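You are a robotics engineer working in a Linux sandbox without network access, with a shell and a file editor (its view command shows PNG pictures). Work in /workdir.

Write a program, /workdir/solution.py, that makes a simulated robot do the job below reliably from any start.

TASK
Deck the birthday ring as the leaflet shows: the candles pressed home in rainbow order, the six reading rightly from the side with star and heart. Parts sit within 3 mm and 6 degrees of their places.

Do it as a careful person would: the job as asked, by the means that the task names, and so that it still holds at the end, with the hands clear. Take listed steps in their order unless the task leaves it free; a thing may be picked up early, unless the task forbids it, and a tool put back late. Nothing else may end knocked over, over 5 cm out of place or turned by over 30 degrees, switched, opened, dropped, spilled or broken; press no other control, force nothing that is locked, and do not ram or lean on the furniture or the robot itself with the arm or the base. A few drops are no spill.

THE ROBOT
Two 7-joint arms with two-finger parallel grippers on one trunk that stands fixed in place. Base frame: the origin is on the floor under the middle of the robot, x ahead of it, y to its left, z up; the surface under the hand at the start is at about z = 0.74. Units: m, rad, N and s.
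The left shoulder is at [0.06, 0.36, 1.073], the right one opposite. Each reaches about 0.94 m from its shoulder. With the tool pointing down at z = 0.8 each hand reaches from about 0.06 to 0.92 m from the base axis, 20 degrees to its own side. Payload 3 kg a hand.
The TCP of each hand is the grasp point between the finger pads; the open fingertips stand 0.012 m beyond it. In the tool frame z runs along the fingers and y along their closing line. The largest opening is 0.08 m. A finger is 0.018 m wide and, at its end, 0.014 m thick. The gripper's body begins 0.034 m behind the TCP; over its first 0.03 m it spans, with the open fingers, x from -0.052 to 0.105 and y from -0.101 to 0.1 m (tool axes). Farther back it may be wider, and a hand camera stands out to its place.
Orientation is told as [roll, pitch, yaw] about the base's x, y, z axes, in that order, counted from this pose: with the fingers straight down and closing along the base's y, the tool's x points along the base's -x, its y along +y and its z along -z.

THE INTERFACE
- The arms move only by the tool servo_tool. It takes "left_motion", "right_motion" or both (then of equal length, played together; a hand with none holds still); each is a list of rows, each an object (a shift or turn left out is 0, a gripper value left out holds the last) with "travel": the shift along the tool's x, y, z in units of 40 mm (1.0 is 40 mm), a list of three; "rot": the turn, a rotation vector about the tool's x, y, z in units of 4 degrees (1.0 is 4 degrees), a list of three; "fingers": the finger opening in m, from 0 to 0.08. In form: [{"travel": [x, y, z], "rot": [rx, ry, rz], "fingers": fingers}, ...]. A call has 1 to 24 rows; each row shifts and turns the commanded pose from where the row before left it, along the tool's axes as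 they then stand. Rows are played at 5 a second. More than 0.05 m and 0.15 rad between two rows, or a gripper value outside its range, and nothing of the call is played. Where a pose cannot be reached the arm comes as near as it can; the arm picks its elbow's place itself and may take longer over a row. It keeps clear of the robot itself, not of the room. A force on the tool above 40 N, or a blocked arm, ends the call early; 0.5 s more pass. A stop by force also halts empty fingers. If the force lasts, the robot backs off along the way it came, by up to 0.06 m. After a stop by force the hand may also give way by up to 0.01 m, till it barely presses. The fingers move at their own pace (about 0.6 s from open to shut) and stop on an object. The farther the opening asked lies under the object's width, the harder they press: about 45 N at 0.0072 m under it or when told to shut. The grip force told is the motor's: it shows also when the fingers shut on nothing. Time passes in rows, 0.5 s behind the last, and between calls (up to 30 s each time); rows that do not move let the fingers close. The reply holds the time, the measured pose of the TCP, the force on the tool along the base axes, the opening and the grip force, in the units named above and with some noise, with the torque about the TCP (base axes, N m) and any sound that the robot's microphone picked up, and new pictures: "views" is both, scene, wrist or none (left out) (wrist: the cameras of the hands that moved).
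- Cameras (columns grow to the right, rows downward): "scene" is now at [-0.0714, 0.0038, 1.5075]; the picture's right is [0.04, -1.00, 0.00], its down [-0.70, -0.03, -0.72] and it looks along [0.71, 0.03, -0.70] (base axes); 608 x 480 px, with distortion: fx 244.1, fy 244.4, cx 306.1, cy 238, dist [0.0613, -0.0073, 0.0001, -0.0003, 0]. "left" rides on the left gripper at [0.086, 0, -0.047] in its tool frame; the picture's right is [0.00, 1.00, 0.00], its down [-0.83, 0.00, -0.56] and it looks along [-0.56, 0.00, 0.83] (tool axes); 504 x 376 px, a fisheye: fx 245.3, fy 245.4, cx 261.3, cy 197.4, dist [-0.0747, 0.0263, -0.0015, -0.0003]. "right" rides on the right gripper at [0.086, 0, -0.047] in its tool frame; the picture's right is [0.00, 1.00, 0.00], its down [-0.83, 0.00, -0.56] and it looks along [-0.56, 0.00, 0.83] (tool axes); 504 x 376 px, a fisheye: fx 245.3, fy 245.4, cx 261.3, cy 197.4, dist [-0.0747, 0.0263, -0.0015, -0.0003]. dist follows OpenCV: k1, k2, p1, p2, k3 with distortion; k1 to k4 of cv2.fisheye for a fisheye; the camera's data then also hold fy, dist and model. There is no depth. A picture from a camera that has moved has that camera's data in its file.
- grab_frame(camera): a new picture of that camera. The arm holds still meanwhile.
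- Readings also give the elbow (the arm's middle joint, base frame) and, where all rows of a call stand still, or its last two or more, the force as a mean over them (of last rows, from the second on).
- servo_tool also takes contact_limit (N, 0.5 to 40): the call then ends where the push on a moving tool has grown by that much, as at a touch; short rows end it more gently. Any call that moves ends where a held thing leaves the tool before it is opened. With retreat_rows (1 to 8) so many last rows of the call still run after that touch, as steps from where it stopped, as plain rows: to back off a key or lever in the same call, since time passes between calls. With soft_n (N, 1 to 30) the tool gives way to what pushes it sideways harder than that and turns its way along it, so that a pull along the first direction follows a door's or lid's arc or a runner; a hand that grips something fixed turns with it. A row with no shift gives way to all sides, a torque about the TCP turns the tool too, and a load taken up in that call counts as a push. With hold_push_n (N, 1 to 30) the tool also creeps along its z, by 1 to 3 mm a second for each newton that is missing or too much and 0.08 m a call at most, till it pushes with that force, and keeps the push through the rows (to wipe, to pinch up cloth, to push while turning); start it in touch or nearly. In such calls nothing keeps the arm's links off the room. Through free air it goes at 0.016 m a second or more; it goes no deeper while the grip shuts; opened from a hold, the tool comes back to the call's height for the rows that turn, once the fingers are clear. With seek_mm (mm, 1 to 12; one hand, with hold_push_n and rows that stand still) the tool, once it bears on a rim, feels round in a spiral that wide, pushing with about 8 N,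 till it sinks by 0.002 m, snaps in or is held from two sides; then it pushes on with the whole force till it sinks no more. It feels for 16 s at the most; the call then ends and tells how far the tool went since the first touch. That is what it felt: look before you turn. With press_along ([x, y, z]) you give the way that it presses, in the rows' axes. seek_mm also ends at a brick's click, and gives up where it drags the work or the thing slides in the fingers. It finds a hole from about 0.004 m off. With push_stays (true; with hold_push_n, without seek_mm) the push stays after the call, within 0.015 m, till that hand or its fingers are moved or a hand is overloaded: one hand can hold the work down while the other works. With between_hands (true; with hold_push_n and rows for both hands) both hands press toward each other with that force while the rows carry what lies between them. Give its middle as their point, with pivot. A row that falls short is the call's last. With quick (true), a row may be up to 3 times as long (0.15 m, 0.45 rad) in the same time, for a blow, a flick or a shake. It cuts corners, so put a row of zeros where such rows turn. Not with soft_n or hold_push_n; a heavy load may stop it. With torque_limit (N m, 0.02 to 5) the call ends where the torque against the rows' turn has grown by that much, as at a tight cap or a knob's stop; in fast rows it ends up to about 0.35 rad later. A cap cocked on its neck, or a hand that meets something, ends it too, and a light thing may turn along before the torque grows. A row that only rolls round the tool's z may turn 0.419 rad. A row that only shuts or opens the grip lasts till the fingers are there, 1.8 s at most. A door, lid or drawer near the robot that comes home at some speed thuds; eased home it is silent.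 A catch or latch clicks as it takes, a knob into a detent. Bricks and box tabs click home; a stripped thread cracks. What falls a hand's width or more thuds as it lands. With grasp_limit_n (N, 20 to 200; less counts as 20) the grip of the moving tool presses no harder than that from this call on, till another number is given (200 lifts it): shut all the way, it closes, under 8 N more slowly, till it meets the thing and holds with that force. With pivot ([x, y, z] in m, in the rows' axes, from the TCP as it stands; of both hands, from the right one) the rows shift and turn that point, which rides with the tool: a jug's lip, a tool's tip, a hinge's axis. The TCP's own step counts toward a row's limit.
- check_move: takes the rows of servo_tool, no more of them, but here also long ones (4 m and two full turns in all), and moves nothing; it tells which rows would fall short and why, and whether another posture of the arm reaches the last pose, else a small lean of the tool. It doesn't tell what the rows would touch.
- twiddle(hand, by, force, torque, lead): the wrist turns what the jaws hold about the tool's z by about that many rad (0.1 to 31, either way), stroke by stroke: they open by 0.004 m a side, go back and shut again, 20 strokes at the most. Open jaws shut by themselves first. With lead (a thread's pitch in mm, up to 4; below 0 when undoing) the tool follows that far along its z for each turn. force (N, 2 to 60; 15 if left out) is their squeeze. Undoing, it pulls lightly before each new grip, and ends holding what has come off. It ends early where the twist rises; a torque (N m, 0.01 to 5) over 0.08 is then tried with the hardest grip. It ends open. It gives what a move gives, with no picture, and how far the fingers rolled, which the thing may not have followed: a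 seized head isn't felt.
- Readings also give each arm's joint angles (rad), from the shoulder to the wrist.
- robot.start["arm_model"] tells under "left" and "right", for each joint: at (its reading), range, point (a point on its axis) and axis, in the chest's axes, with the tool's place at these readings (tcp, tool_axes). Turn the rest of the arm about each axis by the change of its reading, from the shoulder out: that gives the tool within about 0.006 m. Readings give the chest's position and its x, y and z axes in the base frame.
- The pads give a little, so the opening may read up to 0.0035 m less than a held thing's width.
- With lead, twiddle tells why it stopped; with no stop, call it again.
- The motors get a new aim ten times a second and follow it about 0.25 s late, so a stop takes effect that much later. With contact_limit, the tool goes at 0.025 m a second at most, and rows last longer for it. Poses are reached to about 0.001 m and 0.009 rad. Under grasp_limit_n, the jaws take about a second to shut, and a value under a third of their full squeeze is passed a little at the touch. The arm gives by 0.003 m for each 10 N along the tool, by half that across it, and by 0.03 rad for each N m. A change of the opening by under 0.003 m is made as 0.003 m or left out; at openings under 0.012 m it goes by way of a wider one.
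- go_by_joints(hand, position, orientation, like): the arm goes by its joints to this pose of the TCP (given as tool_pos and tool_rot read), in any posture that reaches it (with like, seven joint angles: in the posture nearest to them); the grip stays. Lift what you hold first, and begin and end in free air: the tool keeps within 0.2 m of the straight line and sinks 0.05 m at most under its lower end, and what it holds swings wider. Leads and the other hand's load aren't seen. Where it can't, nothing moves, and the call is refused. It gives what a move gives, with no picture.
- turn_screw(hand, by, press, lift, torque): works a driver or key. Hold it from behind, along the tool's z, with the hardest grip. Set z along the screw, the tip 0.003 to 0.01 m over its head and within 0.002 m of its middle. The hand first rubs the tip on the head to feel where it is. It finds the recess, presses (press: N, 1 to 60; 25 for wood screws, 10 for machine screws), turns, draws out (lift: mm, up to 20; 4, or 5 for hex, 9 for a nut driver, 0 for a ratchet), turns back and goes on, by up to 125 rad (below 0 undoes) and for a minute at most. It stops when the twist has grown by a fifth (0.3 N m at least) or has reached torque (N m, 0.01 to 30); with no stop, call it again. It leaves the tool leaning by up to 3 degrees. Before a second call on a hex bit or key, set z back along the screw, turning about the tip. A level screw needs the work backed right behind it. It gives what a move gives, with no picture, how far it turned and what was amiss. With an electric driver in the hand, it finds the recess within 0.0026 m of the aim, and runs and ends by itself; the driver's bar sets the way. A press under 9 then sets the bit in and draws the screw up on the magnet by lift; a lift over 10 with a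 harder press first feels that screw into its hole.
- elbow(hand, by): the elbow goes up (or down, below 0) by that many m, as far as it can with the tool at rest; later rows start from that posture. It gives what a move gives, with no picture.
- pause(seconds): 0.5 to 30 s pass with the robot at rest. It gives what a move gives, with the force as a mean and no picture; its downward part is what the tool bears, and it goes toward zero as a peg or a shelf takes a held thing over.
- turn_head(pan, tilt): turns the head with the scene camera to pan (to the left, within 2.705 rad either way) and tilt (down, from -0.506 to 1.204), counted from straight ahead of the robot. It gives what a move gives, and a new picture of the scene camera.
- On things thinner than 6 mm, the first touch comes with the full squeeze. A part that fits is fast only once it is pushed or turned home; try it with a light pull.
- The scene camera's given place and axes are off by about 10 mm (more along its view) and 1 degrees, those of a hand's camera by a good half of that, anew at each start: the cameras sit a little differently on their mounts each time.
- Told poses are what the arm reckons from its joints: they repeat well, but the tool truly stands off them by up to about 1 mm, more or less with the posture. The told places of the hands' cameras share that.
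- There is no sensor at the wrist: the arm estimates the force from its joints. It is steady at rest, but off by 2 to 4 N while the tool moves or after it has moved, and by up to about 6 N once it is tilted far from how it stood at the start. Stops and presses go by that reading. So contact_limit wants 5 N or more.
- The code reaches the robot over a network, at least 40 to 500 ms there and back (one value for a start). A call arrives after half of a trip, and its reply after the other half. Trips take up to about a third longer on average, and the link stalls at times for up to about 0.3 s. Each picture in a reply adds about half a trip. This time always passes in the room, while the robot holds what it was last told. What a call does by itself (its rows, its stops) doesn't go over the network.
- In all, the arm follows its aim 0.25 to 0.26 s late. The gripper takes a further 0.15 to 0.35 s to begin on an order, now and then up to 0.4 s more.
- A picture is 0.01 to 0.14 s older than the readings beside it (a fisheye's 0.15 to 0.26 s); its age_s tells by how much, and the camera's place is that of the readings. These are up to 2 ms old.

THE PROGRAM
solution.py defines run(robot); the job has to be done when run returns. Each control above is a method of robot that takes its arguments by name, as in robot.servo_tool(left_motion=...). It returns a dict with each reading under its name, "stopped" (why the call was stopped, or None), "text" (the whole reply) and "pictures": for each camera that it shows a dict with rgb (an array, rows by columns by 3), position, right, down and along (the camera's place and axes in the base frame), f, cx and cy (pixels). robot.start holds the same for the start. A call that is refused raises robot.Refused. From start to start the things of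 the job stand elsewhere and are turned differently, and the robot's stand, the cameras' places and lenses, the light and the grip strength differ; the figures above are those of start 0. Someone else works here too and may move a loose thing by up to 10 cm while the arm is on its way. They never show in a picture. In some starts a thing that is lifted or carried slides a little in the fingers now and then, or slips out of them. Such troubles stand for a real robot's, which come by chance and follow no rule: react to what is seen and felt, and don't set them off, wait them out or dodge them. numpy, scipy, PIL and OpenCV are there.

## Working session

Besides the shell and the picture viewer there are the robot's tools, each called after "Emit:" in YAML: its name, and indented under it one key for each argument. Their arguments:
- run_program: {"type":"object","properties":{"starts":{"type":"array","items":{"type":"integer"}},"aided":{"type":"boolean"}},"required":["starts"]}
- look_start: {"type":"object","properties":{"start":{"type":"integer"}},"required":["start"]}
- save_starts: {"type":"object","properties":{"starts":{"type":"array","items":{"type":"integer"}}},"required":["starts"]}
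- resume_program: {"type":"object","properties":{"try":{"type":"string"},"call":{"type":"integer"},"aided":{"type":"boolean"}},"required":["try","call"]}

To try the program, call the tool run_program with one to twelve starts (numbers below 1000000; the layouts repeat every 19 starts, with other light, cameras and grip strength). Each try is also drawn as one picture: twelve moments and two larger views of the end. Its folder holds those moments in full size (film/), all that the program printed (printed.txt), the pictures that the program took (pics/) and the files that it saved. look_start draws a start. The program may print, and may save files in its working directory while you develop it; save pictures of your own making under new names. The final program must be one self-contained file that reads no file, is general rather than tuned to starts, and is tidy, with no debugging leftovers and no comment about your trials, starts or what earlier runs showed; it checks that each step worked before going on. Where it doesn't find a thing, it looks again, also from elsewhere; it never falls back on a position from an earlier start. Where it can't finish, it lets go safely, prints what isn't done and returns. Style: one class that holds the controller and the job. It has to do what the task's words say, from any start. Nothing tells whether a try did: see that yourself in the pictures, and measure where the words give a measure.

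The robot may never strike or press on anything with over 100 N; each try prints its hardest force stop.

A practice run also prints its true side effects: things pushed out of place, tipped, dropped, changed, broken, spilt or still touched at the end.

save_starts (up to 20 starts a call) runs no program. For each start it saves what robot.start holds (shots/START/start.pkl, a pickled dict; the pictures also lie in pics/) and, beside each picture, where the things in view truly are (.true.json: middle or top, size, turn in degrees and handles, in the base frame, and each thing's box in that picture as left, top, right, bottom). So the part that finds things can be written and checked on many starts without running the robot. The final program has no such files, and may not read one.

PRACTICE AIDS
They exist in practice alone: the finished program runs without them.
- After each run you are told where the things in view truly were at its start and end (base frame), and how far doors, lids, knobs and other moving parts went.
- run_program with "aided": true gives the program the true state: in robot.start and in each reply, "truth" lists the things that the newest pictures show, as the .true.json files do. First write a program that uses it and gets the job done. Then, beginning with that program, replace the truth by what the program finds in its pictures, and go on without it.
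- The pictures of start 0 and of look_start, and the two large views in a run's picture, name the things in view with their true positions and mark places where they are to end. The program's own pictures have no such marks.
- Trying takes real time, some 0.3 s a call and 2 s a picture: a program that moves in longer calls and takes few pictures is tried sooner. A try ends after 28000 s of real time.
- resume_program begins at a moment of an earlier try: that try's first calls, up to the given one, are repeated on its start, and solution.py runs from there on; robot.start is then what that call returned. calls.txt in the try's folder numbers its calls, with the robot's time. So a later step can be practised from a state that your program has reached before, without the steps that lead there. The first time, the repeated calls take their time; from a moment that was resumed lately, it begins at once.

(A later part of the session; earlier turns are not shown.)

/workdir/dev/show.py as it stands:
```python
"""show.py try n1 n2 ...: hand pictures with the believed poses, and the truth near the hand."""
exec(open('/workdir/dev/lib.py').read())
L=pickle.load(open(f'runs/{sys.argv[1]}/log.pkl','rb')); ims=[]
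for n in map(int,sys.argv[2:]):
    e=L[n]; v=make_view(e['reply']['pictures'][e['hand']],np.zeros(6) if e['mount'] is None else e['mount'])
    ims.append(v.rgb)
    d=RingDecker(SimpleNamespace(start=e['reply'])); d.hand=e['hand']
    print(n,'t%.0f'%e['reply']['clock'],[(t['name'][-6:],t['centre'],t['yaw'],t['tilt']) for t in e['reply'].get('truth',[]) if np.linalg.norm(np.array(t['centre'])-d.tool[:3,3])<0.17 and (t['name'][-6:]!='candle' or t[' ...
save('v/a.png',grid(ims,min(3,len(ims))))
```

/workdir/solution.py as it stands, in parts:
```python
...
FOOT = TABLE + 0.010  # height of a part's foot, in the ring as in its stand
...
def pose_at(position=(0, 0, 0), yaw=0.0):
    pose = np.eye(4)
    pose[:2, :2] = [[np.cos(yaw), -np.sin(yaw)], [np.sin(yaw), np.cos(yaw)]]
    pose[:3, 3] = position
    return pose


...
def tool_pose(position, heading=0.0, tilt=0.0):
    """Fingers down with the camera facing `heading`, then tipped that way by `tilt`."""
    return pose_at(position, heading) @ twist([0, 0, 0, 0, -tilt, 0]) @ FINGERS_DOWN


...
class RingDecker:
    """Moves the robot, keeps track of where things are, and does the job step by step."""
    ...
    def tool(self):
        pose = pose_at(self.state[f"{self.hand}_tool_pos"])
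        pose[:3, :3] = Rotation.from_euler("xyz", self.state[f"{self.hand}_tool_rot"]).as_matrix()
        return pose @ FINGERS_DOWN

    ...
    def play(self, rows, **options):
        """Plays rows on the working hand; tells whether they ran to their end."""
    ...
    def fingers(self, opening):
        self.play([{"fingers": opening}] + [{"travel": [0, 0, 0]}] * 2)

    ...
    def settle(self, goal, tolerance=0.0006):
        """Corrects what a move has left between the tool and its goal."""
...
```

```bash
cd /workdir && head -c 14000 runs/015_start1/trace.txt
```

```text
~10 l <360.7 560.3 1060.5 y-163.1 l0.2> F[1.6, -1.6, 1.1] w0.0800 t3   
OVERVIEW 
 ~10 r <360.6 -560.0 1059.3 y162.7 l0.2> F[2.2, 0.9, 0.8] w0.0800 t7   
   fit ring <714.7 127.3 757.6 y0.0 l0.5> met 0.37
   fit ring <725.3 129.1 747.5 y-12.8 l0.5> met 0.75
ring <725.3 129.1 747.5 y-12.8 l0.5>
CALIBRATE 
 ~20 r <700.8 66.2 961.4 y-63.4 l0.4> F[0.6, 0.7, 1.4] w0.0800 t13   
 ~1 r <700.8 66.1 961.5 y-63.4 l0.4> F[0.6, 0.7, 1.5] w0.0800 t13 pic0  
 ~13 r <649.9 26.0 959.7 y-126.8 l20.2> F[1.4, -0.2, 2.6] w0.0800 t17   
 ~1 r <649.9 26.1 959.7 y-126.6 l20.2> F[1.3, 0.1, 2.6] w0.0800 t18 pic1  
 ~10 r <650.5 78.7 960.3 y-160.8 l6.7> F[1.9, -0.5, 2.5] w0.0800 t20   
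 ~1 r <650.5 78.5 960.3 y-160.7 l6.7> F[1.8, -0.5, 2.6] w0.0800 t21 pic2  
 ~9 r <653.6 118.9 959.4 y147.3 l0.2> F[2.1, 0.4, 1.4] w0.0800 t24   
 ~1 r <653.6 119.0 959.5 y147.5 l0.1> F[2.3, 0.7, 1.5] w0.0800 t24 pic3  
   fit ring <739.2 121.4 766.6 y-12.6 l0.3> met 0.95
   fit ring <735.5 123.0 765.4 y-12.6 l0.3> met 0.94
   fit ring <735.0 124.9 767.3 y-12.6 l0.1> met 0.94
   fit ring <736.5 127.8 767.4 y-12.6 l0.1> met 0.94
   mount errors [0.1515,0.1744,0.1359,0.151]
mount [-0.631, 1.335, 2.581, -3.529, -2.27, 0.113] ring <738.8 124.8 766.0 y-12.6 l0.0> leaflet <934.0 204.0 0.0 y-1.9 l0.0>
FIND [red,orange,yellow,green,blue,purple] [[0.72, -0.189, 0.769]]
 ~9 r <682.4 -172.4 959.6 y154.4 l0.6> F[2.3, 1.2, 2.6] w0.0800 t29   
 ~1 r <683.2 -172.5 959.7 y154.2 l0.4> F[2.4, 1.2, 2.2] w0.0800 t30 pic4  
 ~13 r <696.4 -221.1 960.6 y-125.2 l0.2> F[1.5, 0.4, 2.0] w0.0800 t33   
 ~1 r <696.4 -221.4 960.3 y-125.4 l0.2> F[1.9, -0.3, 1.7] w0.0800 t34 pic5  
   fit ring <737.0 124.3 765.5 y-12.6 l0.1> met 0.81
   fit red <726.6 -171.8 749.9 y0.0 l0.0> met 0.73
   fit red <726.7 -171.9 749.9 y0.0 l0.1> met 0.73
 locate red 1 True <726.6 -171.8 749.9 y0.0 l0.0>
   fit orange <648.8 -179.5 749.9 y0.0 l0.0> met 0.75
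   fit orange <648.9 -179.6 749.9 y0.0 l0.1> met 0.74
 locate orange 1 True <648.8 -179.5 749.9 y0.0 l0.0>
   fit yellow <704.8 -96.6 750.0 y-0.0 l0.0> met 0.70
   fit yellow <704.8 -96.5 750.0 y-0.0 l0.1> met 0.71
 locate yellow 1 True <704.8 -96.6 750.0 y-0.0 l0.0>
   fit green <698.6 -213.3 750.0 y-0.0 l0.1> met 0.67
   fit green <698.5 -213.8 750.1 y-0.0 l0.5> met 0.69
 locate green 1 True <698.6 -213.3 750.0 y-0.0 l0.1>
   fit blue <677.0 -138.1 749.9 y0.0 l0.0> met 0.55
   fit blue <677.1 -138.1 749.9 y0.0 l0.2> met 0.56
 locate blue 1 True <677.0 -138.1 749.9 y0.0 l0.0>
   fit purple <754.6 -130.3 749.9 y0.0 l0.0> met 0.55
   fit purple <755.0 -130.3 749.8 y0.0 l0.5> met 0.54
 locate purple 1 True <754.6 -130.3 749.9 y0.0 l0.0>
find  -> None
FIND [six,star,heart] [[0.738, 0.395, 0.767]]
 ~13 r <361.3 -560.1 1058.7 y163.1 l0.4> F[1.5, 2.1, 1.1] w0.0800 t41   
 CALIBRATE 
  ~17 l <746.9 167.3 961.0 y80.8 l0.3> F[3.3, -2.9, -0.9] w0.0800 t46   
  ~1 l <746.8 167.2 961.0 y80.8 l0.3> F[3.2, -3.0, -0.8] w0.0800 t47 pic6  
  ~13 l <636.1 198.8 959.3 y143.7 l20.3> F[2.0, -1.7, 2.3] w0.0800 t51   
  ~1 l <636.2 198.6 959.7 y143.7 l20.3> F[2.0, -1.8, 3.1] w0.0800 t51 pic7  
  ~10 l <728.7 126.0 959.9 y178.1 l6.8> F[1.2, -2.2, 0.4] w0.0800 t55   
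  ~1 l <728.7 126.0 960.0 y178.1 l6.8> F[1.1, -2.0, 0.3] w0.0800 t56 pic8  
  ~9 l <712.7 95.2 960.0 y-130.2 l0.3> F[1.8, -1.3, 0.1] w0.0800 t58   
  ~1 l <712.6 95.1 960.2 y-130.3 l0.3> F[1.1, -0.8, -0.2] w0.0800 t59 pic9  
    fit ring <734.2 125.8 768.1 y-13.0 l0.5> met 1.04
    fit ring <734.6 122.3 767.8 y-13.2 l0.5> met 0.92
    fit ring <738.2 121.2 768.3 y-13.0 l0.5> met 0.97
    fit ring <741.0 122.2 768.0 y-13.0 l0.5> met 0.99
    mount errors [0.1367,0.1696,0.1435,0.1066]
 mount [1.946, -0.554, 1.992, 1.617, 6.62, 6.58] ring <738.1 125.0 766.0 y-13.1 l0.0> leaflet <932.0 204.0 0.0 y-3.4 l0.0>
 ~7 l <709.0 365.7 960.4 y-137.0 l0.2> F[0.9, -1.6, 1.8] w0.0800 t62   
 ~1 l <708.8 366.8 960.2 y-137.1 l0.2> F[1.0, -1.6, 1.7] w0.0800 t64 pic10  
 ~12 l <705.6 418.1 959.9 y142.8 l0.0> F[0.7, -1.6, -1.4] w0.0800 t67   
 ~1 l <705.6 418.2 959.9 y142.9 l0.0> F[2.2, -1.2, -1.3] w0.0800 t68 pic11  
   fit ring <737.7 124.6 765.9 y-13.1 l0.1> met 0.86
   fit six <735.7 387.4 751.3 y-21.6 l0.1> met 0.63
   fit six <737.1 387.1 750.8 y-21.6 l1.7> met 0.65
 locate six 1 True <735.7 387.4 751.3 y-21.6 l0.1>
   fit star <718.5 341.0 750.9 y158.5 l0.1> met 0.67
   fit star <719.0 340.5 750.8 y158.4 l0.9> met 0.63
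 locate star 1 True <718.5 341.0 750.9 y158.5 l0.1>
   fit heart <754.5 433.7 750.7 y158.7 l0.0> met 0.76
   fit heart <754.8 433.6 750.7 y158.6 l0.3> met 0.77
 locate heart 1 True <754.5 433.7 750.7 y158.7 l0.0>
find  -> None
plan six -> plan(left six 0.4)
TRANSFER six plan(left six 0.4)
 PICK six plan(left six 0.4)
  ~8 l <725.6 391.1 877.8 y158.5 l10.4> F[-0.1, -0.3, 0.6] w0.0320 t71   
  ~1 l <725.3 391.2 877.7 y158.5 l10.3> F[0.2, -0.7, 0.4] w0.0320 t71 pic12  
    fit six <736.2 387.6 751.2 y-20.2 l0.3> met 0.83
    fit six <736.0 387.9 751.2 y-20.1 l0.5> met 0.85
  locate six 1 True <736.2 387.6 751.2 y-20.2 l0.3>
  ~11 l <724.7 391.4 824.4 y159.9 l10.1> F[1.3, -2.0, 1.0] w0.0320 t74 {'contact_limit': 8}  
  ~3 l <724.6 391.3 824.4 y159.8 l10.0> F[0.8, -2.8, 1.2] w0.0074 t76   
  ~1 l <724.6 391.3 824.4 y159.8 l10.0> F[1.0, -2.6, 1.4] w0.0074 t77 pic13  
    fit six <736.5 388.0 751.7 y-19.2 l1.0> met 0.76
    fit six <736.7 388.1 751.5 y-19.0 l1.2> met 0.78
  ~3 l <724.3 391.7 845.2 y159.9 l10.0> F[1.8, -0.6, -0.3] w0.0078 t78   
  ~8 l <725.0 391.5 960.2 y159.8 l10.0> F[0.4, -0.6, -0.5] w0.0078 t80   
  ~1 l <724.9 391.5 960.0 y159.9 l10.1> F[0.0, -0.1, -0.5] w0.0078 t81 pic14  
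    fit six <737.4 388.2 887.4 y-19.1 l1.2> met 0.76
    fit six <737.0 388.3 888.5 y-19.2 l1.1> met 0.77
  held <0.1 0.7 73.8 y179.1 l9.8> moved 0.000482
 pick six -> True
 APPROACH six plan(left six 0.4)
  ~5 l <748.0 225.8 959.7 y165.8 l10.0> F[1.9, -0.8, 1.5] w0.0078 t83   
  ~1 l <748.0 225.9 959.6 y165.8 l9.8> F[1.1, -1.3, 2.0] w0.0078 t84 pic15  
    fit ring <738.1 125.0 765.6 y-13.1 l0.1> met 0.94
    fit six <760.1 222.2 886.9 y-13.5 l0.1> met 0.78
    fit six <759.7 222.3 888.2 y-13.5 l0.2> met 0.82
  held <-0.1 0.6 73.8 y179.1 l9.7> moved 0.0002781
  aim six -> <748.6 225.9 843.1 y166.1 l9.7>
  ~3 l <748.5 225.7 872.6 y166.2 l9.7> F[2.4, -0.8, 0.5] w0.0078 t85   
  ~6 l <748.5 225.6 844.0 y166.3 l9.7> F[0.7, -0.7, 0.9] w0.0078 t87 {'contact_limit': 8}  
 approach six -> True
 LOWER 
  ~1 l <748.5 225.5 844.4 y166.2 l9.7> F[1.0, -0.6, 1.2] w0.0078 t88 pic16  
    fit ring <738.0 125.2 765.7 y-13.2 l0.1> met 0.87
    fit six <760.4 222.3 771.7 y-13.0 l0.1> met 0.76
  held <0.0 0.9 73.7 y179.0 l9.8> moved 0.0003811
  aim six -> <748.8 225.7 843.3 y166.0 l9.8>
  ~1 l <748.7 226.3 843.1 y166.2 l9.5> F[1.7, -0.4, 1.3] w0.0078 t89   
  ~1 l <749.4 225.2 842.9 y165.7 l10.2> F[2.7, -1.5, 0.5] w0.0078 t90   
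  ~1 l <748.5 226.3 843.9 y165.8 l9.7> F[2.5, -0.9, -0.3] w0.0078 t90   
  ~1 l <748.6 225.1 843.7 y166.2 l9.7> F[1.7, -0.5, -0.3] w0.0078 t91   
  ~10 l <748.7 225.4 839.8 y166.2 l9.7> F[0.6, -0.6, 0.5] w0.0078 t93 {'contact_limit': 8} stopped in row 5 (left hand): the force on the tool changed by as much as was asked; the commanded pose now lies on the row's line, as far along as the tool got 
  ~1 l <748.5 226.4 842.7 y166.2 l9.7> F[1.3, -1.9, -0.4] w0.0078 t94   
  ~1 l <748.5 226.3 842.8 y166.2 l9.7> F[1.1, -1.8, -0.5] w0.0078 t94 pic17  
    fit ring <737.7 125.0 765.8 y-13.2 l0.2> met 0.89
    fit six <760.2 222.8 770.1 y-13.0 l0.1> met 0.76
  held <0.1 0.6 73.7 y179.0 l9.8> moved 0.0003507
  aim six -> <748.7 225.9 843.4 y166.0 l9.8>
  ~1 l <748.7 225.2 844.1 y165.7 l9.7> F[1.9, -0.1, -1.0] w0.0078 t95   
  ~1 l <748.6 226.2 842.7 y166.2 l9.5> F[2.5, -0.4, 0.2] w0.0078 t96   
  ~1 l <749.5 225.3 843.8 y165.7 l10.1> F[1.8, -0.7, -1.3] w0.0078 t97   
  ~1 l <748.7 226.3 843.7 y165.7 l9.7> F[1.4, -2.2, -0.4] w0.0078 t98   
  ~10 l <747.8 226.2 838.3 y165.7 l9.7> F[1.0, 0.4, 1.4] w0.0078 t99 {'contact_limit': 8} stopped in row 5 (left hand): the force on the tool changed by as much as was asked; the commanded pose now lies on the row's line, as far along as the tool got 
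  ~1 l <749.1 225.3 843.9 y166.2 l9.7> F[0.9, -0.6, -2.6] w0.0078 t100   
  ~1 l <749.1 225.4 843.8 y166.2 l9.7> F[0.9, -0.7, -2.4] w0.0078 t101 pic18  
    fit ring <737.8 125.2 765.8 y-13.2 l0.2> met 0.88
    fit six <760.9 222.3 771.2 y-13.0 l0.1> met 0.75
  held <0.2 0.8 73.6 y179.0 l9.7> moved 0.0002329
  aim six -> <748.8 225.8 843.4 y165.9 l9.7>
  ~1 l <750.4 226.2 843.6 y166.3 l9.7> F[0.9, 0.5, -1.4] w0.0078 t102   
  ~10 l <750.8 225.8 840.2 y166.2 l9.7> F[1.6, 0.1, -0.9] w0.0078 t104 {'contact_limit': 8} stopped in row 5 (left hand): the force on the tool changed by as much as was asked; the commanded pose now lies on the row's line, as far along as the tool got 
  ~1 l <748.8 225.6 843.0 y165.7 l10.1> F[1.0, -0.7, -0.2] w0.0078 t104   
  ~1 l <748.8 225.7 843.0 y165.7 l10.1> F[1.2, -0.6, 0.0] w0.0078 t105 pic19  
    fit ring <738.0 125.1 765.8 y-13.2 l0.2> met 0.87
    fit six <761.0 222.3 770.5 y-13.5 l0.4> met 0.74
  held <0.2 0.7 73.6 y179.0 l9.7> moved 0.0001577
  aim six -> <749.1 225.8 843.4 y165.9 l9.7>
  ~1 l <748.5 227.8 842.7 y165.7 l9.7> F[0.5, -1.3, 0.5] w0.0078 t106   
  ~1 l <749.6 226.7 843.7 y166.2 l9.6> F[1.3, -1.7, -0.6] w0.0078 t107   
  ~1 l <748.6 227.7 843.7 y166.2 l9.6> F[1.9, -2.4, 0.1] w0.0078 t108   
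  ~1 l <749.5 226.7 843.5 y165.7 l10.1> F[0.8, -1.6, -0.8] w0.0078 t108   
  ~10 l <749.6 226.8 839.7 y165.7 l10.1> F[2.3, -2.2, 0.9] w0.0078 t110 {'contact_limit': 8} stopped in row 6 (left hand): the force on the tool changed by as much as was asked; the commanded pose now lies on the row's line, as far along as the tool got 
  ~1 l <748.6 226.3 843.0 y166.2 l9.6> F[1.0, -2.1, -0.4] w0.0078 t111   
  ~1 l <748.7 226.5 843.2 y166.2 l9.6> F[0.4, -2.3, -0.6] w0.0078 t112 pic20  
    fit ring <738.1 125.2 765.6 y-13.2 l0.2> met 0.87
    fit six <760.4 223.3 770.6 y-13.0 l0.1> met 0.76
  held <0.1 0.7 73.6 y179.0 l9.7> moved 0.0001318
  aim six -> <749.0 225.8 843.2 y165.9 l9.7>
  ~1 l <747.9 225.5 843.3 y165.7 l9.7> F[1.5, -2.2, 0.4] w0.0078 t113   
  ~10 l <747.4 226.1 837.9 y165.7 l9.7> F[2.0, -1.1, -0.3] w0.0078 t115 {'contact_limit': 8} stopped in row 7 (left hand): the force on the tool changed by as much as was asked; the commanded pose now lies on the row's line, as far along as the tool got 
  ~1 l <749.7 225.0 843.4 y166.3 l10.0> F[0.5, -0.1, 0.2] w0.0078 t115   
  ~1 l <749.6 225.1 843.3 y166.3 l10.0> F[0.8, -0.1, 0.5] w0.0078 t116 pic21  
    fit ring <737.9 125.2 765.8 y-13.2 l0.2> met 0.89
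    fit six <761.7 222.0 770.8 y-12.9 l0.3> met 0.74
  held <0.3 0.7 73.6 y179.1 l9.7> moved 0.0001568
  aim six -> <749.0 225.8 843.3 y166.0 l9.7>
  ~1 l <748.6 224.1 843.1 y165.8 l9.5> F[1.6, 0.2, 0.3] w0.0078 t117   
  ~10 l <748.6 224.0 840.2 y165.8 l9.5> F[3.0, -1.2, 2.5] w0.0078 t119 {'contact_limit': 8} stopped in row 5 (left hand): the force on the tool changed by as much as was asked; the commanded pose now lies on the row's line, as far along as the tool got 
  ~1 l <748.5 226.1 843.1 y165.8 l9.5> F[1.5, -2.0, 1.3] w0.0078 t120   
  ~1 l <748.5 225.9 843.0 y165.8 l9.5> F[1.6, -1.9, 1.2] w0.0078 t120 pic22  
    fit ring <737.9 125.2 765.8 y-13.2 l0.1> met 0.89
    fit six <760.1 222.9 770.4 y-13.4 l0.2> met 0.76
  held <0.2 0.9 73.6 y179.1 l9.7> moved 0.0002352
  aim six -> <749.0 225.7 843.3 y166.0 l9.7>
  ~1 l <752.2 226.1 843.3 y166.3 l10.0> F[2.1, -1.3, 0.4] w0.0078 t121   
  ~1 l <751.3 225.0 843.1 y165.8 l9.5> F[3.3, -1.0, 1.5] w0.0078 t122   
  ~1 l <751.1 226.1 844.2 y165.8 l9.5> F[2.1, -1.3, 1.2] w0.0078 t123   
  ~1 l <751.9 225.0 842.9 y166.3 l9.5> F[-0.3, 0.7, 0.7] w0.0078 t124   
  ~10 l <752.2 224.9 840.1 y166.3 l9.5> F[-0.1, 0.1, 1.6] w0.0078 t125 {'contact_limit': 8} stopped in row 5 (left hand): the force on the tool changed by as much as was asked; the commanded pose now lies on the row's line, as far along as the tool got 
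  ~1 l <749.4 226.4 843.3 y166.4 l10.3> F[2.2, -1.0, 0.3] w0.0078 t126   
  ~1 l <749.4 226.4 843.1 y166.4 l10.2> F[2.3, -1.0, 0.1] w0.0078 t127 pic23  
    fit ring <737.8 125.4 765.7 y-13.2 l0.2> met 0.88
    fit six <761.6 222.9 770.6 y-12.8 l0.6> met 0.73
  held <0.3 0.8 73.5 y179.1 l9.7> moved 0.0001161
  aim six -> <748.9 225.8 843.2 y166.0 l9.7>
  ~1 l <749.3 227.3 843.0 y165.8 l9.5> F[1.5, 0.0, 1.2] w0.0078 t128   
  ~1 l <750.1 228.9 843.8 y165.8 l10.0> F[0.5, -0.2, 0.4] w0.0078 t129   
  ~1 l <750.2 227.8 842.8 y165.8 l9.5> F[0.7, 0.3, -0.1] w0.0078 t130   
  ~10 l <750.7 227.5 840.0 y165.8 l9.5> F[2.0, 0.1, 0.1] w0.0078 t131 {'contact_limit': 8} stopped in row 5 (left hand): the force on the tool changed by as much as was asked; the commanded pose now lies on the row's line, as far along as the tool got 
  ~1 l <748.6 225.6 842.9 y166.3 l9.5> F[2.6, 0.2, -0.1] w0.0078 t132   
  ~1 l <748.6 225.5 843.1 y166.3 l9.5> F[2.6, 0.2, 0.0] w0.0078 t133 pic24  
    fit ring <737.8 125.4 766.0 y-13.2 l0.2> met 0.88
    fit six <760.1 222.6 770.5 y-12.9 l0.2> met 0.78
  held <0.3 1.0 73.5 y179.1 l9.7> moved 0.0001584
  aim six -> <748.9 225.7 843.4 y166.0 l9.7>
  ~1 l <748.3 227.5 843.2 y165.7 l10.0> F[3.0, -2.2, -0.2] w0.0078 t134   
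  ~1 l <747.6 227.9 844.1 y166.3 l9.5> F[2.9, -1.6, 0.4] w0.0078 t134   
  ~1 l <747.3 228.7 842.7 y166.3 l9.5> F[2.1, -1.9, 0.8] w0.0078 t135   
  ~1 l <747.2 227.4 844.0 y165.7 l10.1> F[1.3, -1.2, -0.4] w0.0078 t136   
  ~10 l <746.9 227.0 837.5 y165.7 l10.1> F[1.2, -2.0, 0.2] w0.0078 t138 {'contact_limit': 8} stopped in row 7 (left hand): the force on the tool changed by as much as was asked; the commanded pose now lies on the row's line, as far along as the tool got 
  ~1 l <749.7 226.4 843.0 y165.8 l9.4> F[1.4, -1.3, 1.5] w0.0078 t139   
  ~1 l <749.7 226.3 843.1 y165.8 l9.5> F[1.2, -1.3, 1.5] w0.0078 t140 pic25  
    fit ring <738.1 125.2 765.9 y-13.2 l0.2> met 0.89
    fit six <761.2 223.1 770.5 y-13.5 l0.2> met 0.78
  held <0.3 0.8 73.5 y179.1 l9.7> moved 0.000199
```

```bash
cd /workdir && python3 dev/show.py 015_start1 12 13 14 16 17 20 && tail -c +14001 runs/015_start1/trace.txt | head -c 5000
```

```text
12 t71 [('er six', [0.737, 0.388, 0.801], -21.0, 0), ('n star', [0.719, 0.341, 0.785], -21.0, 0), (' heart', [0.755, 0.434, 0.783], -21.0, 0), ('holder', [0.737, 0.388, 0.753], -111.0, 0)]
13 t77 [('er six', [0.737, 0.387, 0.801], -20.0, 1), ('n star', [0.719, 0.341, 0.785], -21.0, 0), (' heart', [0.755, 0.434, 0.783], -21.0, 0), ('holder', [0.737, 0.388, 0.753], -111.0, 0)]
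14 t81 [('er six', [0.738, 0.387, 0.937], -20.0, 2)]
16 t88 [('y ring', [0.739, 0.126, 0.753], -13.0, 0), ('er six', [0.762, 0.222, 0.821], -14.0, 1), ('n star', [0.724, 0.341, 0.785], -21.0, 0)]
17 t94 [('y ring', [0.739, 0.126, 0.753], -13.0, 0), ('er six', [0.762, 0.223, 0.82], -14.0, 1), ('n star', [0.724, 0.341, 0.785], -21.0, 0)]
20 t112 [('y ring', [0.739, 0.126, 0.753], -13.0, 0), ('er six', [0.762, 0.223, 0.82], -14.0, 1), ('n star', [0.724, 0.341, 0.785], -21.0, 0)]
4
  aim six -> <749.2 225.7 843.4 y166.0 l9.7>
  ~1 l <746.9 226.1 843.3 y166.3 l9.6> F[3.1, -1.7, 0.2] w0.0078 t140   
  ~10 l <747.3 226.0 824.7 y166.3 l9.6> F[0.5, 0.4, 0.9] w0.0078 t143 {'contact_limit': 8}  
 lower  -> True
 PRESS_HELD six
  ~6 l <747.4 225.7 824.3 y166.4 l9.5> F[0.8, -0.4, 1.7] w0.0078 t144 {'contact_limit': 8} stopped in row 4 (left hand): the force on the tool changed by as much as was asked; the commanded pose now lies on the row's line, as far along as the tool got 
 press_held six -> None
 ~3 l <747.3 226.7 824.3 y166.6 l9.6> F[2.1, 3.1, 1.6] w0.0312 t146   
 ~4 l <747.2 225.7 826.4 y166.4 l9.7> F[1.9, 0.6, 2.3] w0.0316 t147  stopped in row 2 (left hand): the force on the tool passed its limit at 40 N (the readings are from after the stop); the commanded pose is now the measured one 
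 ~1 l <747.2 225.7 826.4 y166.4 l9.7> F[2.4, 0.4, 2.1] w0.0316 t148 pic26  
   fit ring <737.2 117.5 765.9 y-13.3 l0.1> met 0.73
   fit six <760.3 214.4 755.3 y-12.3 l3.0> met 0.23
 shows_seated six -> False
transfer six -> False
FIND [six] [[0.747, 0.226, 0.826],[0.76, 0.215, 0.75]]
 ~12 l <712.9 206.0 959.9 y-150.6 l0.4> F[2.4, -0.3, 0.9] w0.0796 t151   
 ~1 l <712.6 205.7 960.3 y-150.8 l0.3> F[2.3, -0.6, 0.2] w0.0796 t152 pic27  
 ~12 l <722.7 257.6 960.7 y128.6 l0.2> F[2.5, -2.4, -1.0] w0.0796 t155   
 ~1 l <722.7 257.4 960.3 y128.8 l0.1> F[2.2, -2.2, -0.8] w0.0796 t156 pic28  
   fit ring <736.6 117.7 766.1 y-12.7 l0.1> met 0.93
   fit star <723.5 340.2 750.3 y-21.5 l0.1> met 0.73
   fit star <723.6 339.8 750.3 y-21.6 l0.7> met 0.76
 locate star 1 True <723.5 340.2 750.3 y-21.5 l0.1>
 locate six 1 False None
 locate six 3 False None
 ~13 l <811.7 239.1 960.1 y-147.4 l0.1> F[1.5, -1.7, 1.0] w0.0796 t161   
 ~1 l <811.7 239.4 960.2 y-147.6 l0.1> F[1.3, -1.6, -0.3] w0.0796 t162 pic29  
 ~12 l <817.0 281.1 960.3 y132.3 l0.4> F[2.4, -1.2, 0.2] w0.0796 t165   
 ~1 l <817.1 281.1 960.1 y132.5 l0.4> F[2.5, -1.2, 0.2] w0.0796 t166 pic30  
   fit ring <736.1 117.5 765.6 y-12.7 l0.2> met 0.81
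 locate six 1 False None
 locate six 3 False None
 ~9 l <731.7 -12.5 961.1 y-166.9 l0.1> F[2.3, -0.3, 0.2] w0.0796 t171   
 ~1 l <731.5 -12.6 961.2 y-167.2 l0.1> F[1.0, -0.6, -0.8] w0.0796 t172 pic31  
 ~12 l <751.5 28.5 959.3 y112.3 l0.1> F[1.9, -0.2, -1.5] w0.0796 t175   
 ~1 l <751.7 28.5 959.6 y112.5 l0.1> F[2.3, -0.2, -0.8] w0.0796 t175 pic32  
   fit ring <737.2 117.9 765.7 y-12.6 l0.0> met 0.90
   fit red <726.2 -171.4 749.9 y0.0 l0.1> met 0.40
   fit red <726.7 -171.6 750.0 y0.0 l0.6> met 0.40
 locate red 1 True <726.2 -171.4 749.9 y0.0 l0.1>
   fit yellow <704.8 -96.2 749.9 y-0.0 l0.0> met 0.36
   fit yellow <704.9 -96.2 750.0 y0.0 l0.2> met 0.36
 locate yellow 1 True <704.8 -96.2 749.9 y-0.0 l0.0>
   fit purple <754.2 -130.2 750.3 y-0.0 l0.1> met 0.77
   fit purple <754.2 -130.4 750.3 y0.0 l0.3> met 0.76
 locate purple 1 True <754.2 -130.2 750.3 y-0.0 l0.1>
 locate six 1 False None
 locate six 3 False None
 ~18 l <360.3 558.0 1062.0 y-163.0 l0.3> F[2.1, -2.0, 0.1] w0.0796 t183   
 ~10 r <658.7 -313.5 959.2 y142.1 l0.2> F[3.6, 0.7, 0.8] w0.0800 t187   
 ~1 r <658.8 -313.6 959.5 y142.1 l0.2> F[3.9, 0.6, 1.2] w0.0800 t188 pic33  
 ~13 r <661.9 -365.0 959.9 y-137.7 l0.2> F[1.7, 0.9, 1.2] w0.0800 t191   
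 ~1 r <661.9 -364.8 959.9 y-137.9 l0.2> F[1.8, 0.9, 1.3] w0.0800 t192 pic34  
   fit ring <734.4 117.3 765.2 y-12.2 l0.0> met 0.67
   fit ring <735.0 116.9 764.2 y-0.0 l0.6> met 0.27
   fit ring <734.4 116.9 765.3 y-11.8 l0.3> met 0.67
   fit red <725.7 -171.3 749.8 y0.0 l0.1> met 0.63
   fit red <726.0 -171.3 749.8 y-0.0 l0.4> met 0.64
 locate red 1 True <725.7 -171.3 749.8 y0.0 l0.1>
   fit orange <647.7 -179.7 750.2 y-0.0 l0.1> met 0.71
   fit orange <647.6 -180.0 750.2 y-0.0 l0.5> met 0.73
 locate orange 1 True <647.7 -179.7 750.2 y-0.0 l0.1>
   fit green <697.6 -212.9 749.9 y-0.0 l0.0> met 0.76
   fit green <697.8 -212.9 749.9 y-0.0 l0.3> met 0.76
 locate green 1 True <697.6 -212.9 749.9 y-0.0 l0.0>
 locate six 1 False None
 locate six 3 False None
 OVERVIEW 
  ~11 r <361.1 -559.5 1059.9 y162.7 l0.1> F[0.4, 0.3, 2.4] w0.0800 t196   
    fit ring <714.2 120.2 756.6 y0.0 l0.5> met 0.37
    fit ring <724.2 121.7 747.1 y-12.3 l0.5> met 0.75
 ring <724.2 121.7 747.1 y-12.3 l0.5>
 ~1 r <359.1 -559.6 1059.6 y162.7 l0.1> F[0.9, 0.4, 3.0] w0.0800 t198   
 ~11 l <721.1 374.6 961.1 y-136.5 l0.2> F[2.0, -2.2, -0.3] w0.0796 t201   
 ~1 l <721.0 374.6 960.4 y-136.4 l0.3> F[0.3, -0.9, 1.9] w0.0796 t203 pic35  
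 ~12 l <718.3 423.3 960.2 y143.2 l0.3> F[1.9, -2.3, -0.3] w0.0796 t206   
 ~1 l <718.3 423.5 960.1 y143.5 l0.3> F[0.8, -1.5, 0.0] w0.0796 t206 pic36  
   fit ring <736.1 117.4 766.1 y-12.7 l0.1> met 0.52
   fit ring <736.3 120.0 767.3 y-0.0 l0.3> met 0.24
   fit ring <736.1 118.7 767.0 y-12.6 l0.3> met 0.52
   fit star <722.9 339.3 750.5 y158.2 l0.1> met 0.56
   fit star <722.7 338.8 750.5 y158.4 l0.7> met 0.53
 locate star 1 True <722.9 339.3 750.5 y158.2 l0.1>
   fit heart <757.0 433.9 749.8 y161.9 l0.1> met 0.85
 
```

View /workdir/v/a.png

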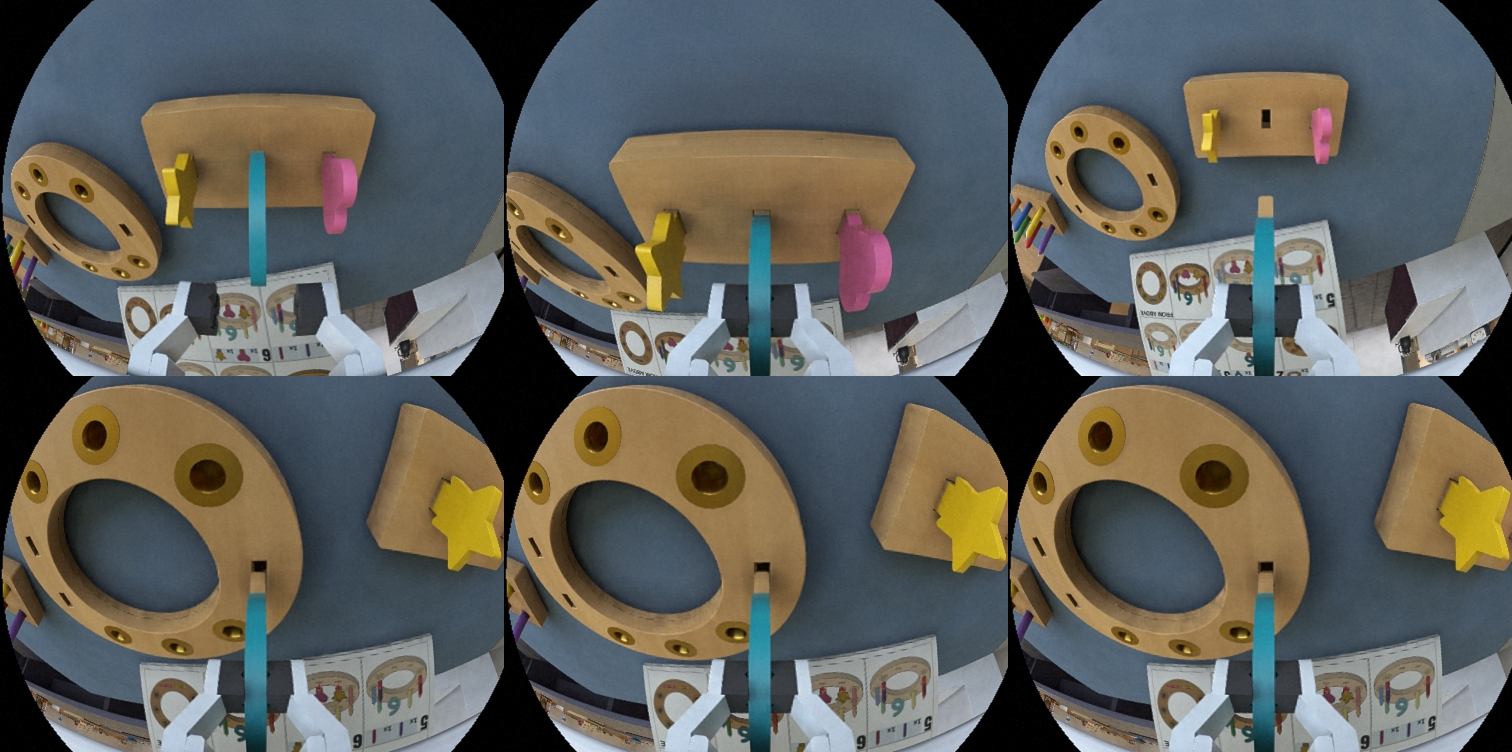

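```bash
cd /workdir && python3 dev/show.py 015_start1 25 26 27 28 && ls runs/015_start1 runs/015_start1/film && grep -n "" runs/015_start1/calls.txt | sed -n 28,40p | cut -c1-300
```

```text
25 t140 [('y ring', [0.739, 0.126, 0.753], -13.0, 0), ('er six', [0.763, 0.223, 0.82], -14.0, 1), ('n star', [0.724, 0.341, 0.785], -21.0, 0)]
26 t148 [('y ring', [0.738, 0.118, 0.753], -13.0, 0), ('er six', [0.758, 0.213, 0.804], -13.0, 4), ('n star', [0.724, 0.341, 0.785], -21.0, 0)]
27 t152 [('er six', [0.738, 0.18, 0.935], 30.0, 9)]
28 t156 [('er six', [0.701, 0.228, 0.935], -51.0, 9)]
runs/015_start1:
calls.txt
film
film.png
log.pkl
pics
printed.txt
solution.py
trace.txt

runs/015_start1/film:
00_0s.png
01_13s.png
02_47s.png
03_68s.png
04_87s.png
05_105s.png
06_131s.png
07_155s.png
08_187s.png
09_222s.png
10_285s.png
11_332s.png
28:28 67.5 s servo_tool
29:29 70.6 s servo_tool
30:30 71.4 s servo_tool
31:31 74.4 s servo_tool
32:32 76.2 s servo_tool
33:33 76.9 s servo_tool
34:34 78.2 s servo_tool
35:35 80.4 s servo_tool
36:36 81.2 s servo_tool
37:37 83.1 s servo_tool
38:38 83.8 s servo_tool
39:39 85.3 s servo_tool
40:40 87.1 s servo_tool
```

View /workdir/v/a.png

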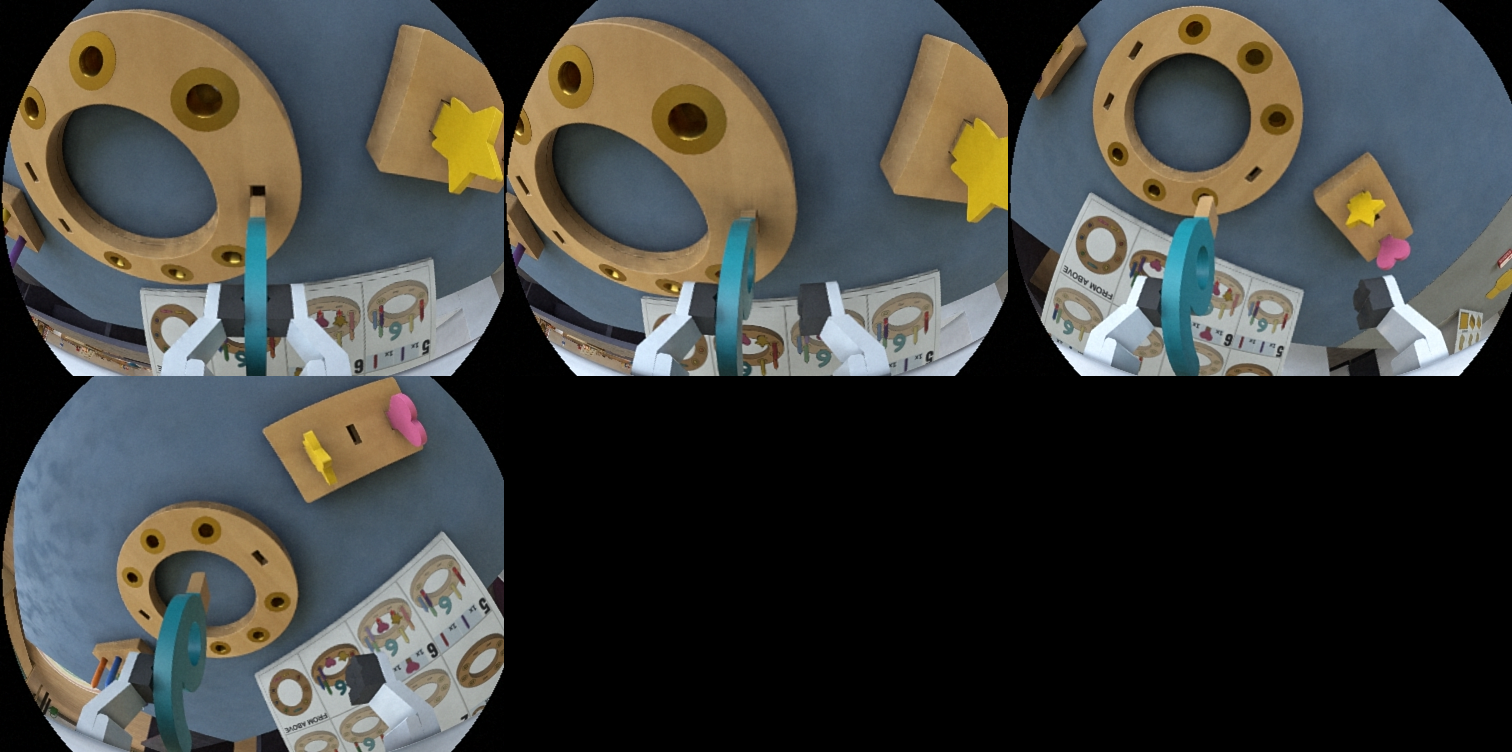

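```bash
cd /workdir && cat > dev/exp1.py <<'EOF'

def run(robot):
    d = RingDecker(robot); d.hand = HAND
    def truth():
        d.play([{"travel": [0, 0, 0]}], views="wrist")
        T = {t['name']: t for t in d.state['truth']}
        s = T.get('number six'); h = T.get('figure holder')
        return s, h
    def line(tag):
        s, h = truth()
        print(tag, 'w%.4f' % d.width, 'g%.0f' % d.state[d.hand + '_gripper_force'], d.state[d.hand + '_wrist_force'], s and (s['centre'], s['yaw'], s['tilt']), h and (h['centre'], h['yaw']))
        return s, h
    s, h = line('start')
    base = d.tool
    for mode, shift in TRIALS:
        goal = base @ pose_at(shift)
        d.settle(goal)
        if mode == 'full': d.play([{"fingers": 0.0}] + [{"travel": [0, 0, 0]}] * 2, grasp_limit_n=200)
        elif mode == 'lim': d.play([{"fingers": 0.0}] + [{"travel": [0, 0, 0]}] * 4, grasp_limit_n=20)
        elif mode == 'slow': d.play([{"fingers": w} for w in (0.024, 0.02, 0.016, 0.012, 0.0)] + [{"travel": [0, 0, 0]}] * 2, grasp_limit_n=200)
        else: d.play([{"fingers": mode}] + [{"travel": [0, 0, 0]}] * 2, grasp_limit_n=200)
        line('%s %s closed' % (mode, shift))
        d.fingers(0.032)
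        s2, h2 = line('   opened')
        if s2['tilt'] > 2 or np.linalg.norm(np.array(s2['centre']) - s['centre']) > 0.004: print('CLINGS'); break
EOF
cat dev/p[1-5]_*.py dev/exp1.py > solution.py; cat >> solution.py <<'EOF'
HAND='left'
TRIALS=[('lim',(0,0,0)),('lim',(0,0,0)),(0.006,(0,0,0)),('slow',(0,0,0)),('full',(0,0,0))]
EOF
```

```text
(no output)
```

Emit:
resume_program:
  try: "015_start1"
  call: 31
  aided: true

```text
start 1: the program ran to its end; ended at 93 s after 13 calls; force stops 0; side effects: none; picture: runs/016_start1/film.png
truly, at the start (base frame, m): birthday ring middle [0.739, 0.126, 0.753], turned -13.0 degrees; number six middle [0.737, 0.388, 0.801], turned -21.0 degrees; wooden star middle [0.719, 0.341, 0.785], turned -21.0 degrees; wooden heart middle [0.755, 0.434, 0.783], turned -21.0 degrees; birthday candle middle [0.727, -0.171, 0.797], turned -124.0 degrees; birthday candle middle [0.649, -0.178, 0.797], turned -124.0 degrees; birthday candle middle [0.705, -0.095, 0.797], turned -124.0 degrees; birthday candle middle [0.699, -0.212, 0.797], turned -124.0 degrees; birthday candle middle [0.677, -0.137, 0.797], turned -124.0 degrees; birthday candle middle [0.755, -0.129, 0.797], turned -124.0 degrees; candle block middle [0.702, -0.154, 0.754], turned -124.0 degrees; figure holder middle [0.737, 0.388, 0.753], turned -111.0 degrees
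truly, at the end (base frame, m): birthday ring middle [0.739, 0.126, 0.753], turned -13.0 degrees; number six middle [0.734, 0.38, 0.802], turned -19.0 degrees; wooden star middle [0.719, 0.337, 0.785], turned -19.0 degrees; wooden heart middle [0.752, 0.431, 0.783], turned -19.0 degrees; birthday candle middle [0.727, -0.171, 0.797], turned -124.0 degrees; birthday candle middle [0.649, -0.178, 0.797], turned -124.0 degrees; birthday candle middle [0.705, -0.095, 0.797], turned -124.0 degrees; birthday candle middle [0.699, -0.212, 0.797], turned -124.0 degrees; birthday candle middle [0.677, -0.137, 0.797], turned -124.0 degrees; birthday candle middle [0.755, -0.129, 0.797], turned -124.0 degrees; figure holder middle [0.736, 0.384, 0.753], turned -109.0 degrees; leaflet middle [1.028, 0.2, 0.873], turned -93.0 degrees
start w0.0320 g0 [1.3, -1.9, 1.1] ([0.737, 0.388, 0.801], -21.0, 0) ([0.737, 0.388, 0.753], -111.0)
lim (0, 0, 0) closed w0.0078 g28 [1.5, -1.7, 1.1] ([0.737, 0.387, 0.801], -20.0, 0) ([0.737, 0.388, 0.753], -111.0)
   opened w0.0320 g0 [1.3, -2.0, 1.0] ([0.737, 0.388, 0.801], -20.0, 0) ([0.737, 0.388, 0.753], -111.0)
lim (0, 0, 0) closed w0.0078 g28 [1.2, -1.9, 1.1] ([0.737, 0.387, 0.801], -20.0, 0) ([0.737, 0.388, 0.753], -111.0)
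   opened w0.0320 g0 [1.4, -1.8, 1.0] ([0.737, 0.388, 0.801], -20.0, 0) ([0.737, 0.388, 0.753], -111.0)
0.006 (0, 0, 0) closed w0.0078 g29 [1.0, -1.8, 1.1] ([0.737, 0.387, 0.801], -20.0, 1) ([0.737, 0.388, 0.753], -111.0)
   opened w0.0316 g0 [1.0, -1.3, 1.6] ([0.734, 0.38, 0.802], -19.0, 6) ([0.736, 0.384, 0.753], -109.0)
CLINGS
```

```bash
cd /workdir && ls runs/016_start1/pics | head -30 && python3 - <<'EOF'
import cv2,glob,numpy as np
fs=sorted(glob.glob('runs/016_start1/pics/*left.png'))
print(fs)
ims=[cv2.resize(cv2.imread(f)[256:376,170:350],None,fx=4,fy=4,interpolation=cv2.INTER_CUBIC) for f in fs[-4:]]
ims=[np.clip(255*(i/255.)**0.6,0,255).astype(np.uint8) for i in ims]
cv2.imwrite('v/a.png',np.vstack([np.hstack(ims[:2]),np.hstack(ims[2:])]))
EOF
```

```text
043_left.json
043_left.png
045_left.json
045_left.png
048_left.json
048_left.png
050_left.json
050_left.png
053_left.json
053_left.png
055_left.json
055_left.png
058_left.json
058_left.png
['runs/016_start1/pics/043_left.png', 'runs/016_start1/pics/045_left.png', 'runs/016_start1/pics/048_left.png', 'runs/016_start1/pics/050_left.png', 'runs/016_start1/pics/053_left.png', 'runs/016_start1/pics/055_left.png', 'runs/016_start1/pics/058_left.png']
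```

View /workdir/v/a.png

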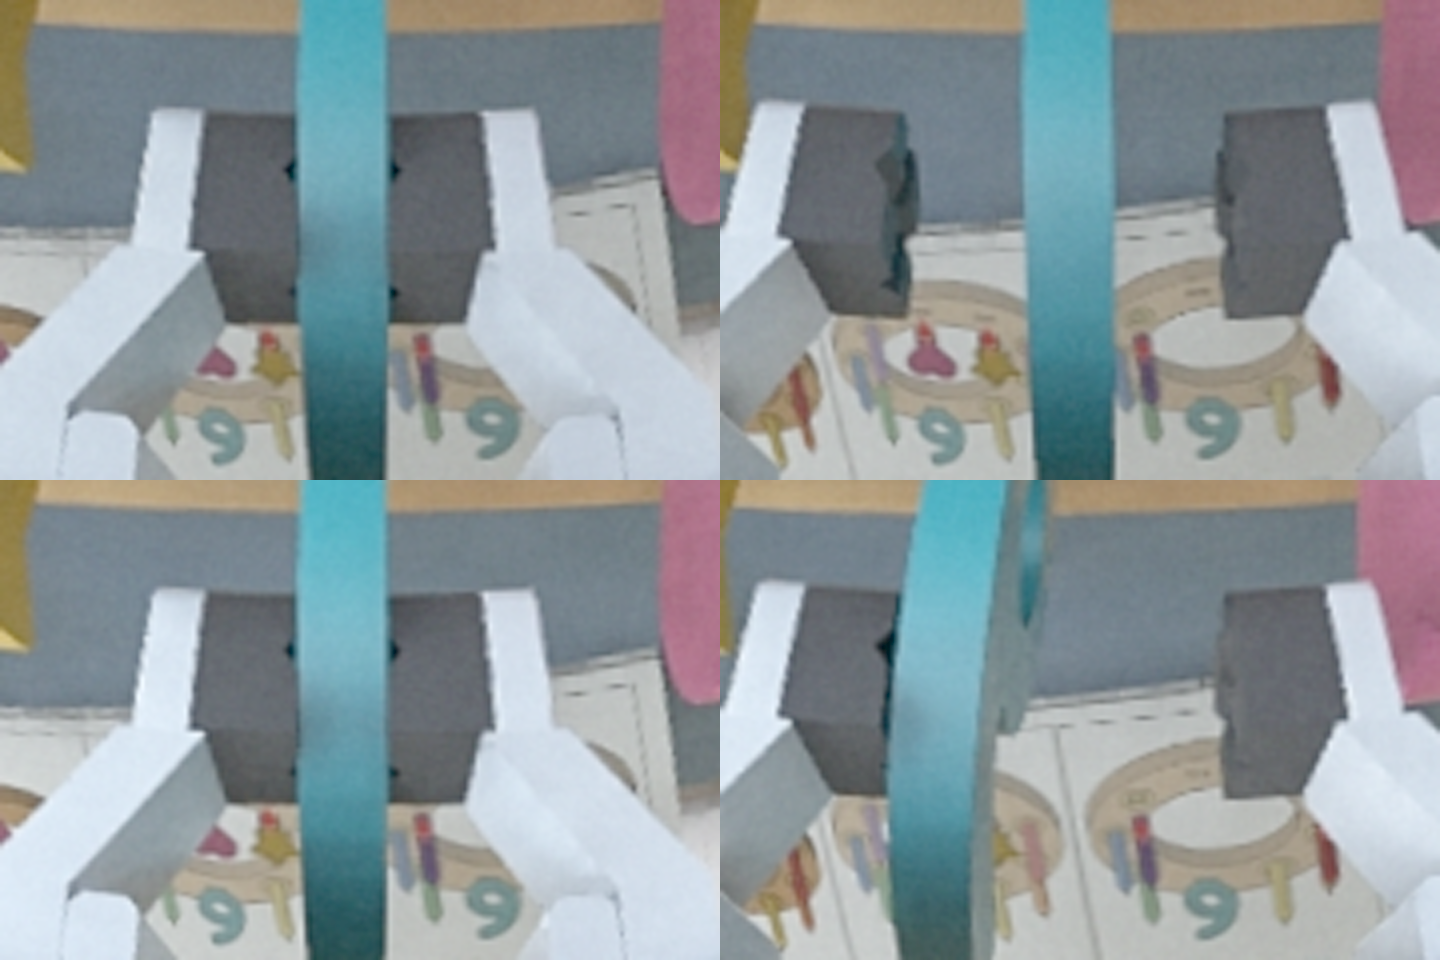

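```bash
cd /workdir && cat > dev/exp1.py <<'EOF'

def run(robot):
    d = RingDecker(robot); d.hand = HAND
    def truth():
        d.play([{"travel": [0, 0, 0]}], views="wrist")
        T = {t['name']: t for t in d.state['truth']}
        return T.get('number six'), T.get('figure holder')
    s, h = truth()
    six = pose_at([*s['centre'][:2], FOOT], np.radians(s['yaw'])) @ pose_at(OFF)
    heading = 0 if (six[:3, 0] @ d.tool[:3, 0]) < 0 else np.pi
    for mode, x, z in TRIALS:
        d.settle(six @ tool_pose((x / 1000, 0, z / 1000), heading, TILT), 0.001)
        if mode == 'full': d.play([{"fingers": 0.0}] + [{"travel": [0, 0, 0]}] * 2, grasp_limit_n=200)
        elif mode == 'lim': d.play([{"fingers": 0.0}] + [{"travel": [0, 0, 0]}] * 2, grasp_limit_n=20)
        w, g = d.width, d.state[d.hand + '_gripper_force']
        d.fingers(0.032)
        s2, h2 = truth()
        print(mode, x, z, 'w%.4f g%.0f' % (w, g), s2['centre'], s2['yaw'], s2['tilt'], h2['centre'][:2], h2['yaw'])
        if s2['tilt'] > 2 or np.linalg.norm(np.array(s2['centre']) - s['centre']) > 0.004: print('CLINGS'); break
EOF
cat dev/p[1-5]_*.py dev/exp1.py > solution.py; cat >> solution.py <<'EOF'
HAND='left'; TILT=0.0; OFF=(0,0,0)
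TRIALS=[('lim',x,z) for z in (72,76,80,84,88,92) for x in (-12,-8,-4,0,4)]
EOF
```

```text
(no output)
```

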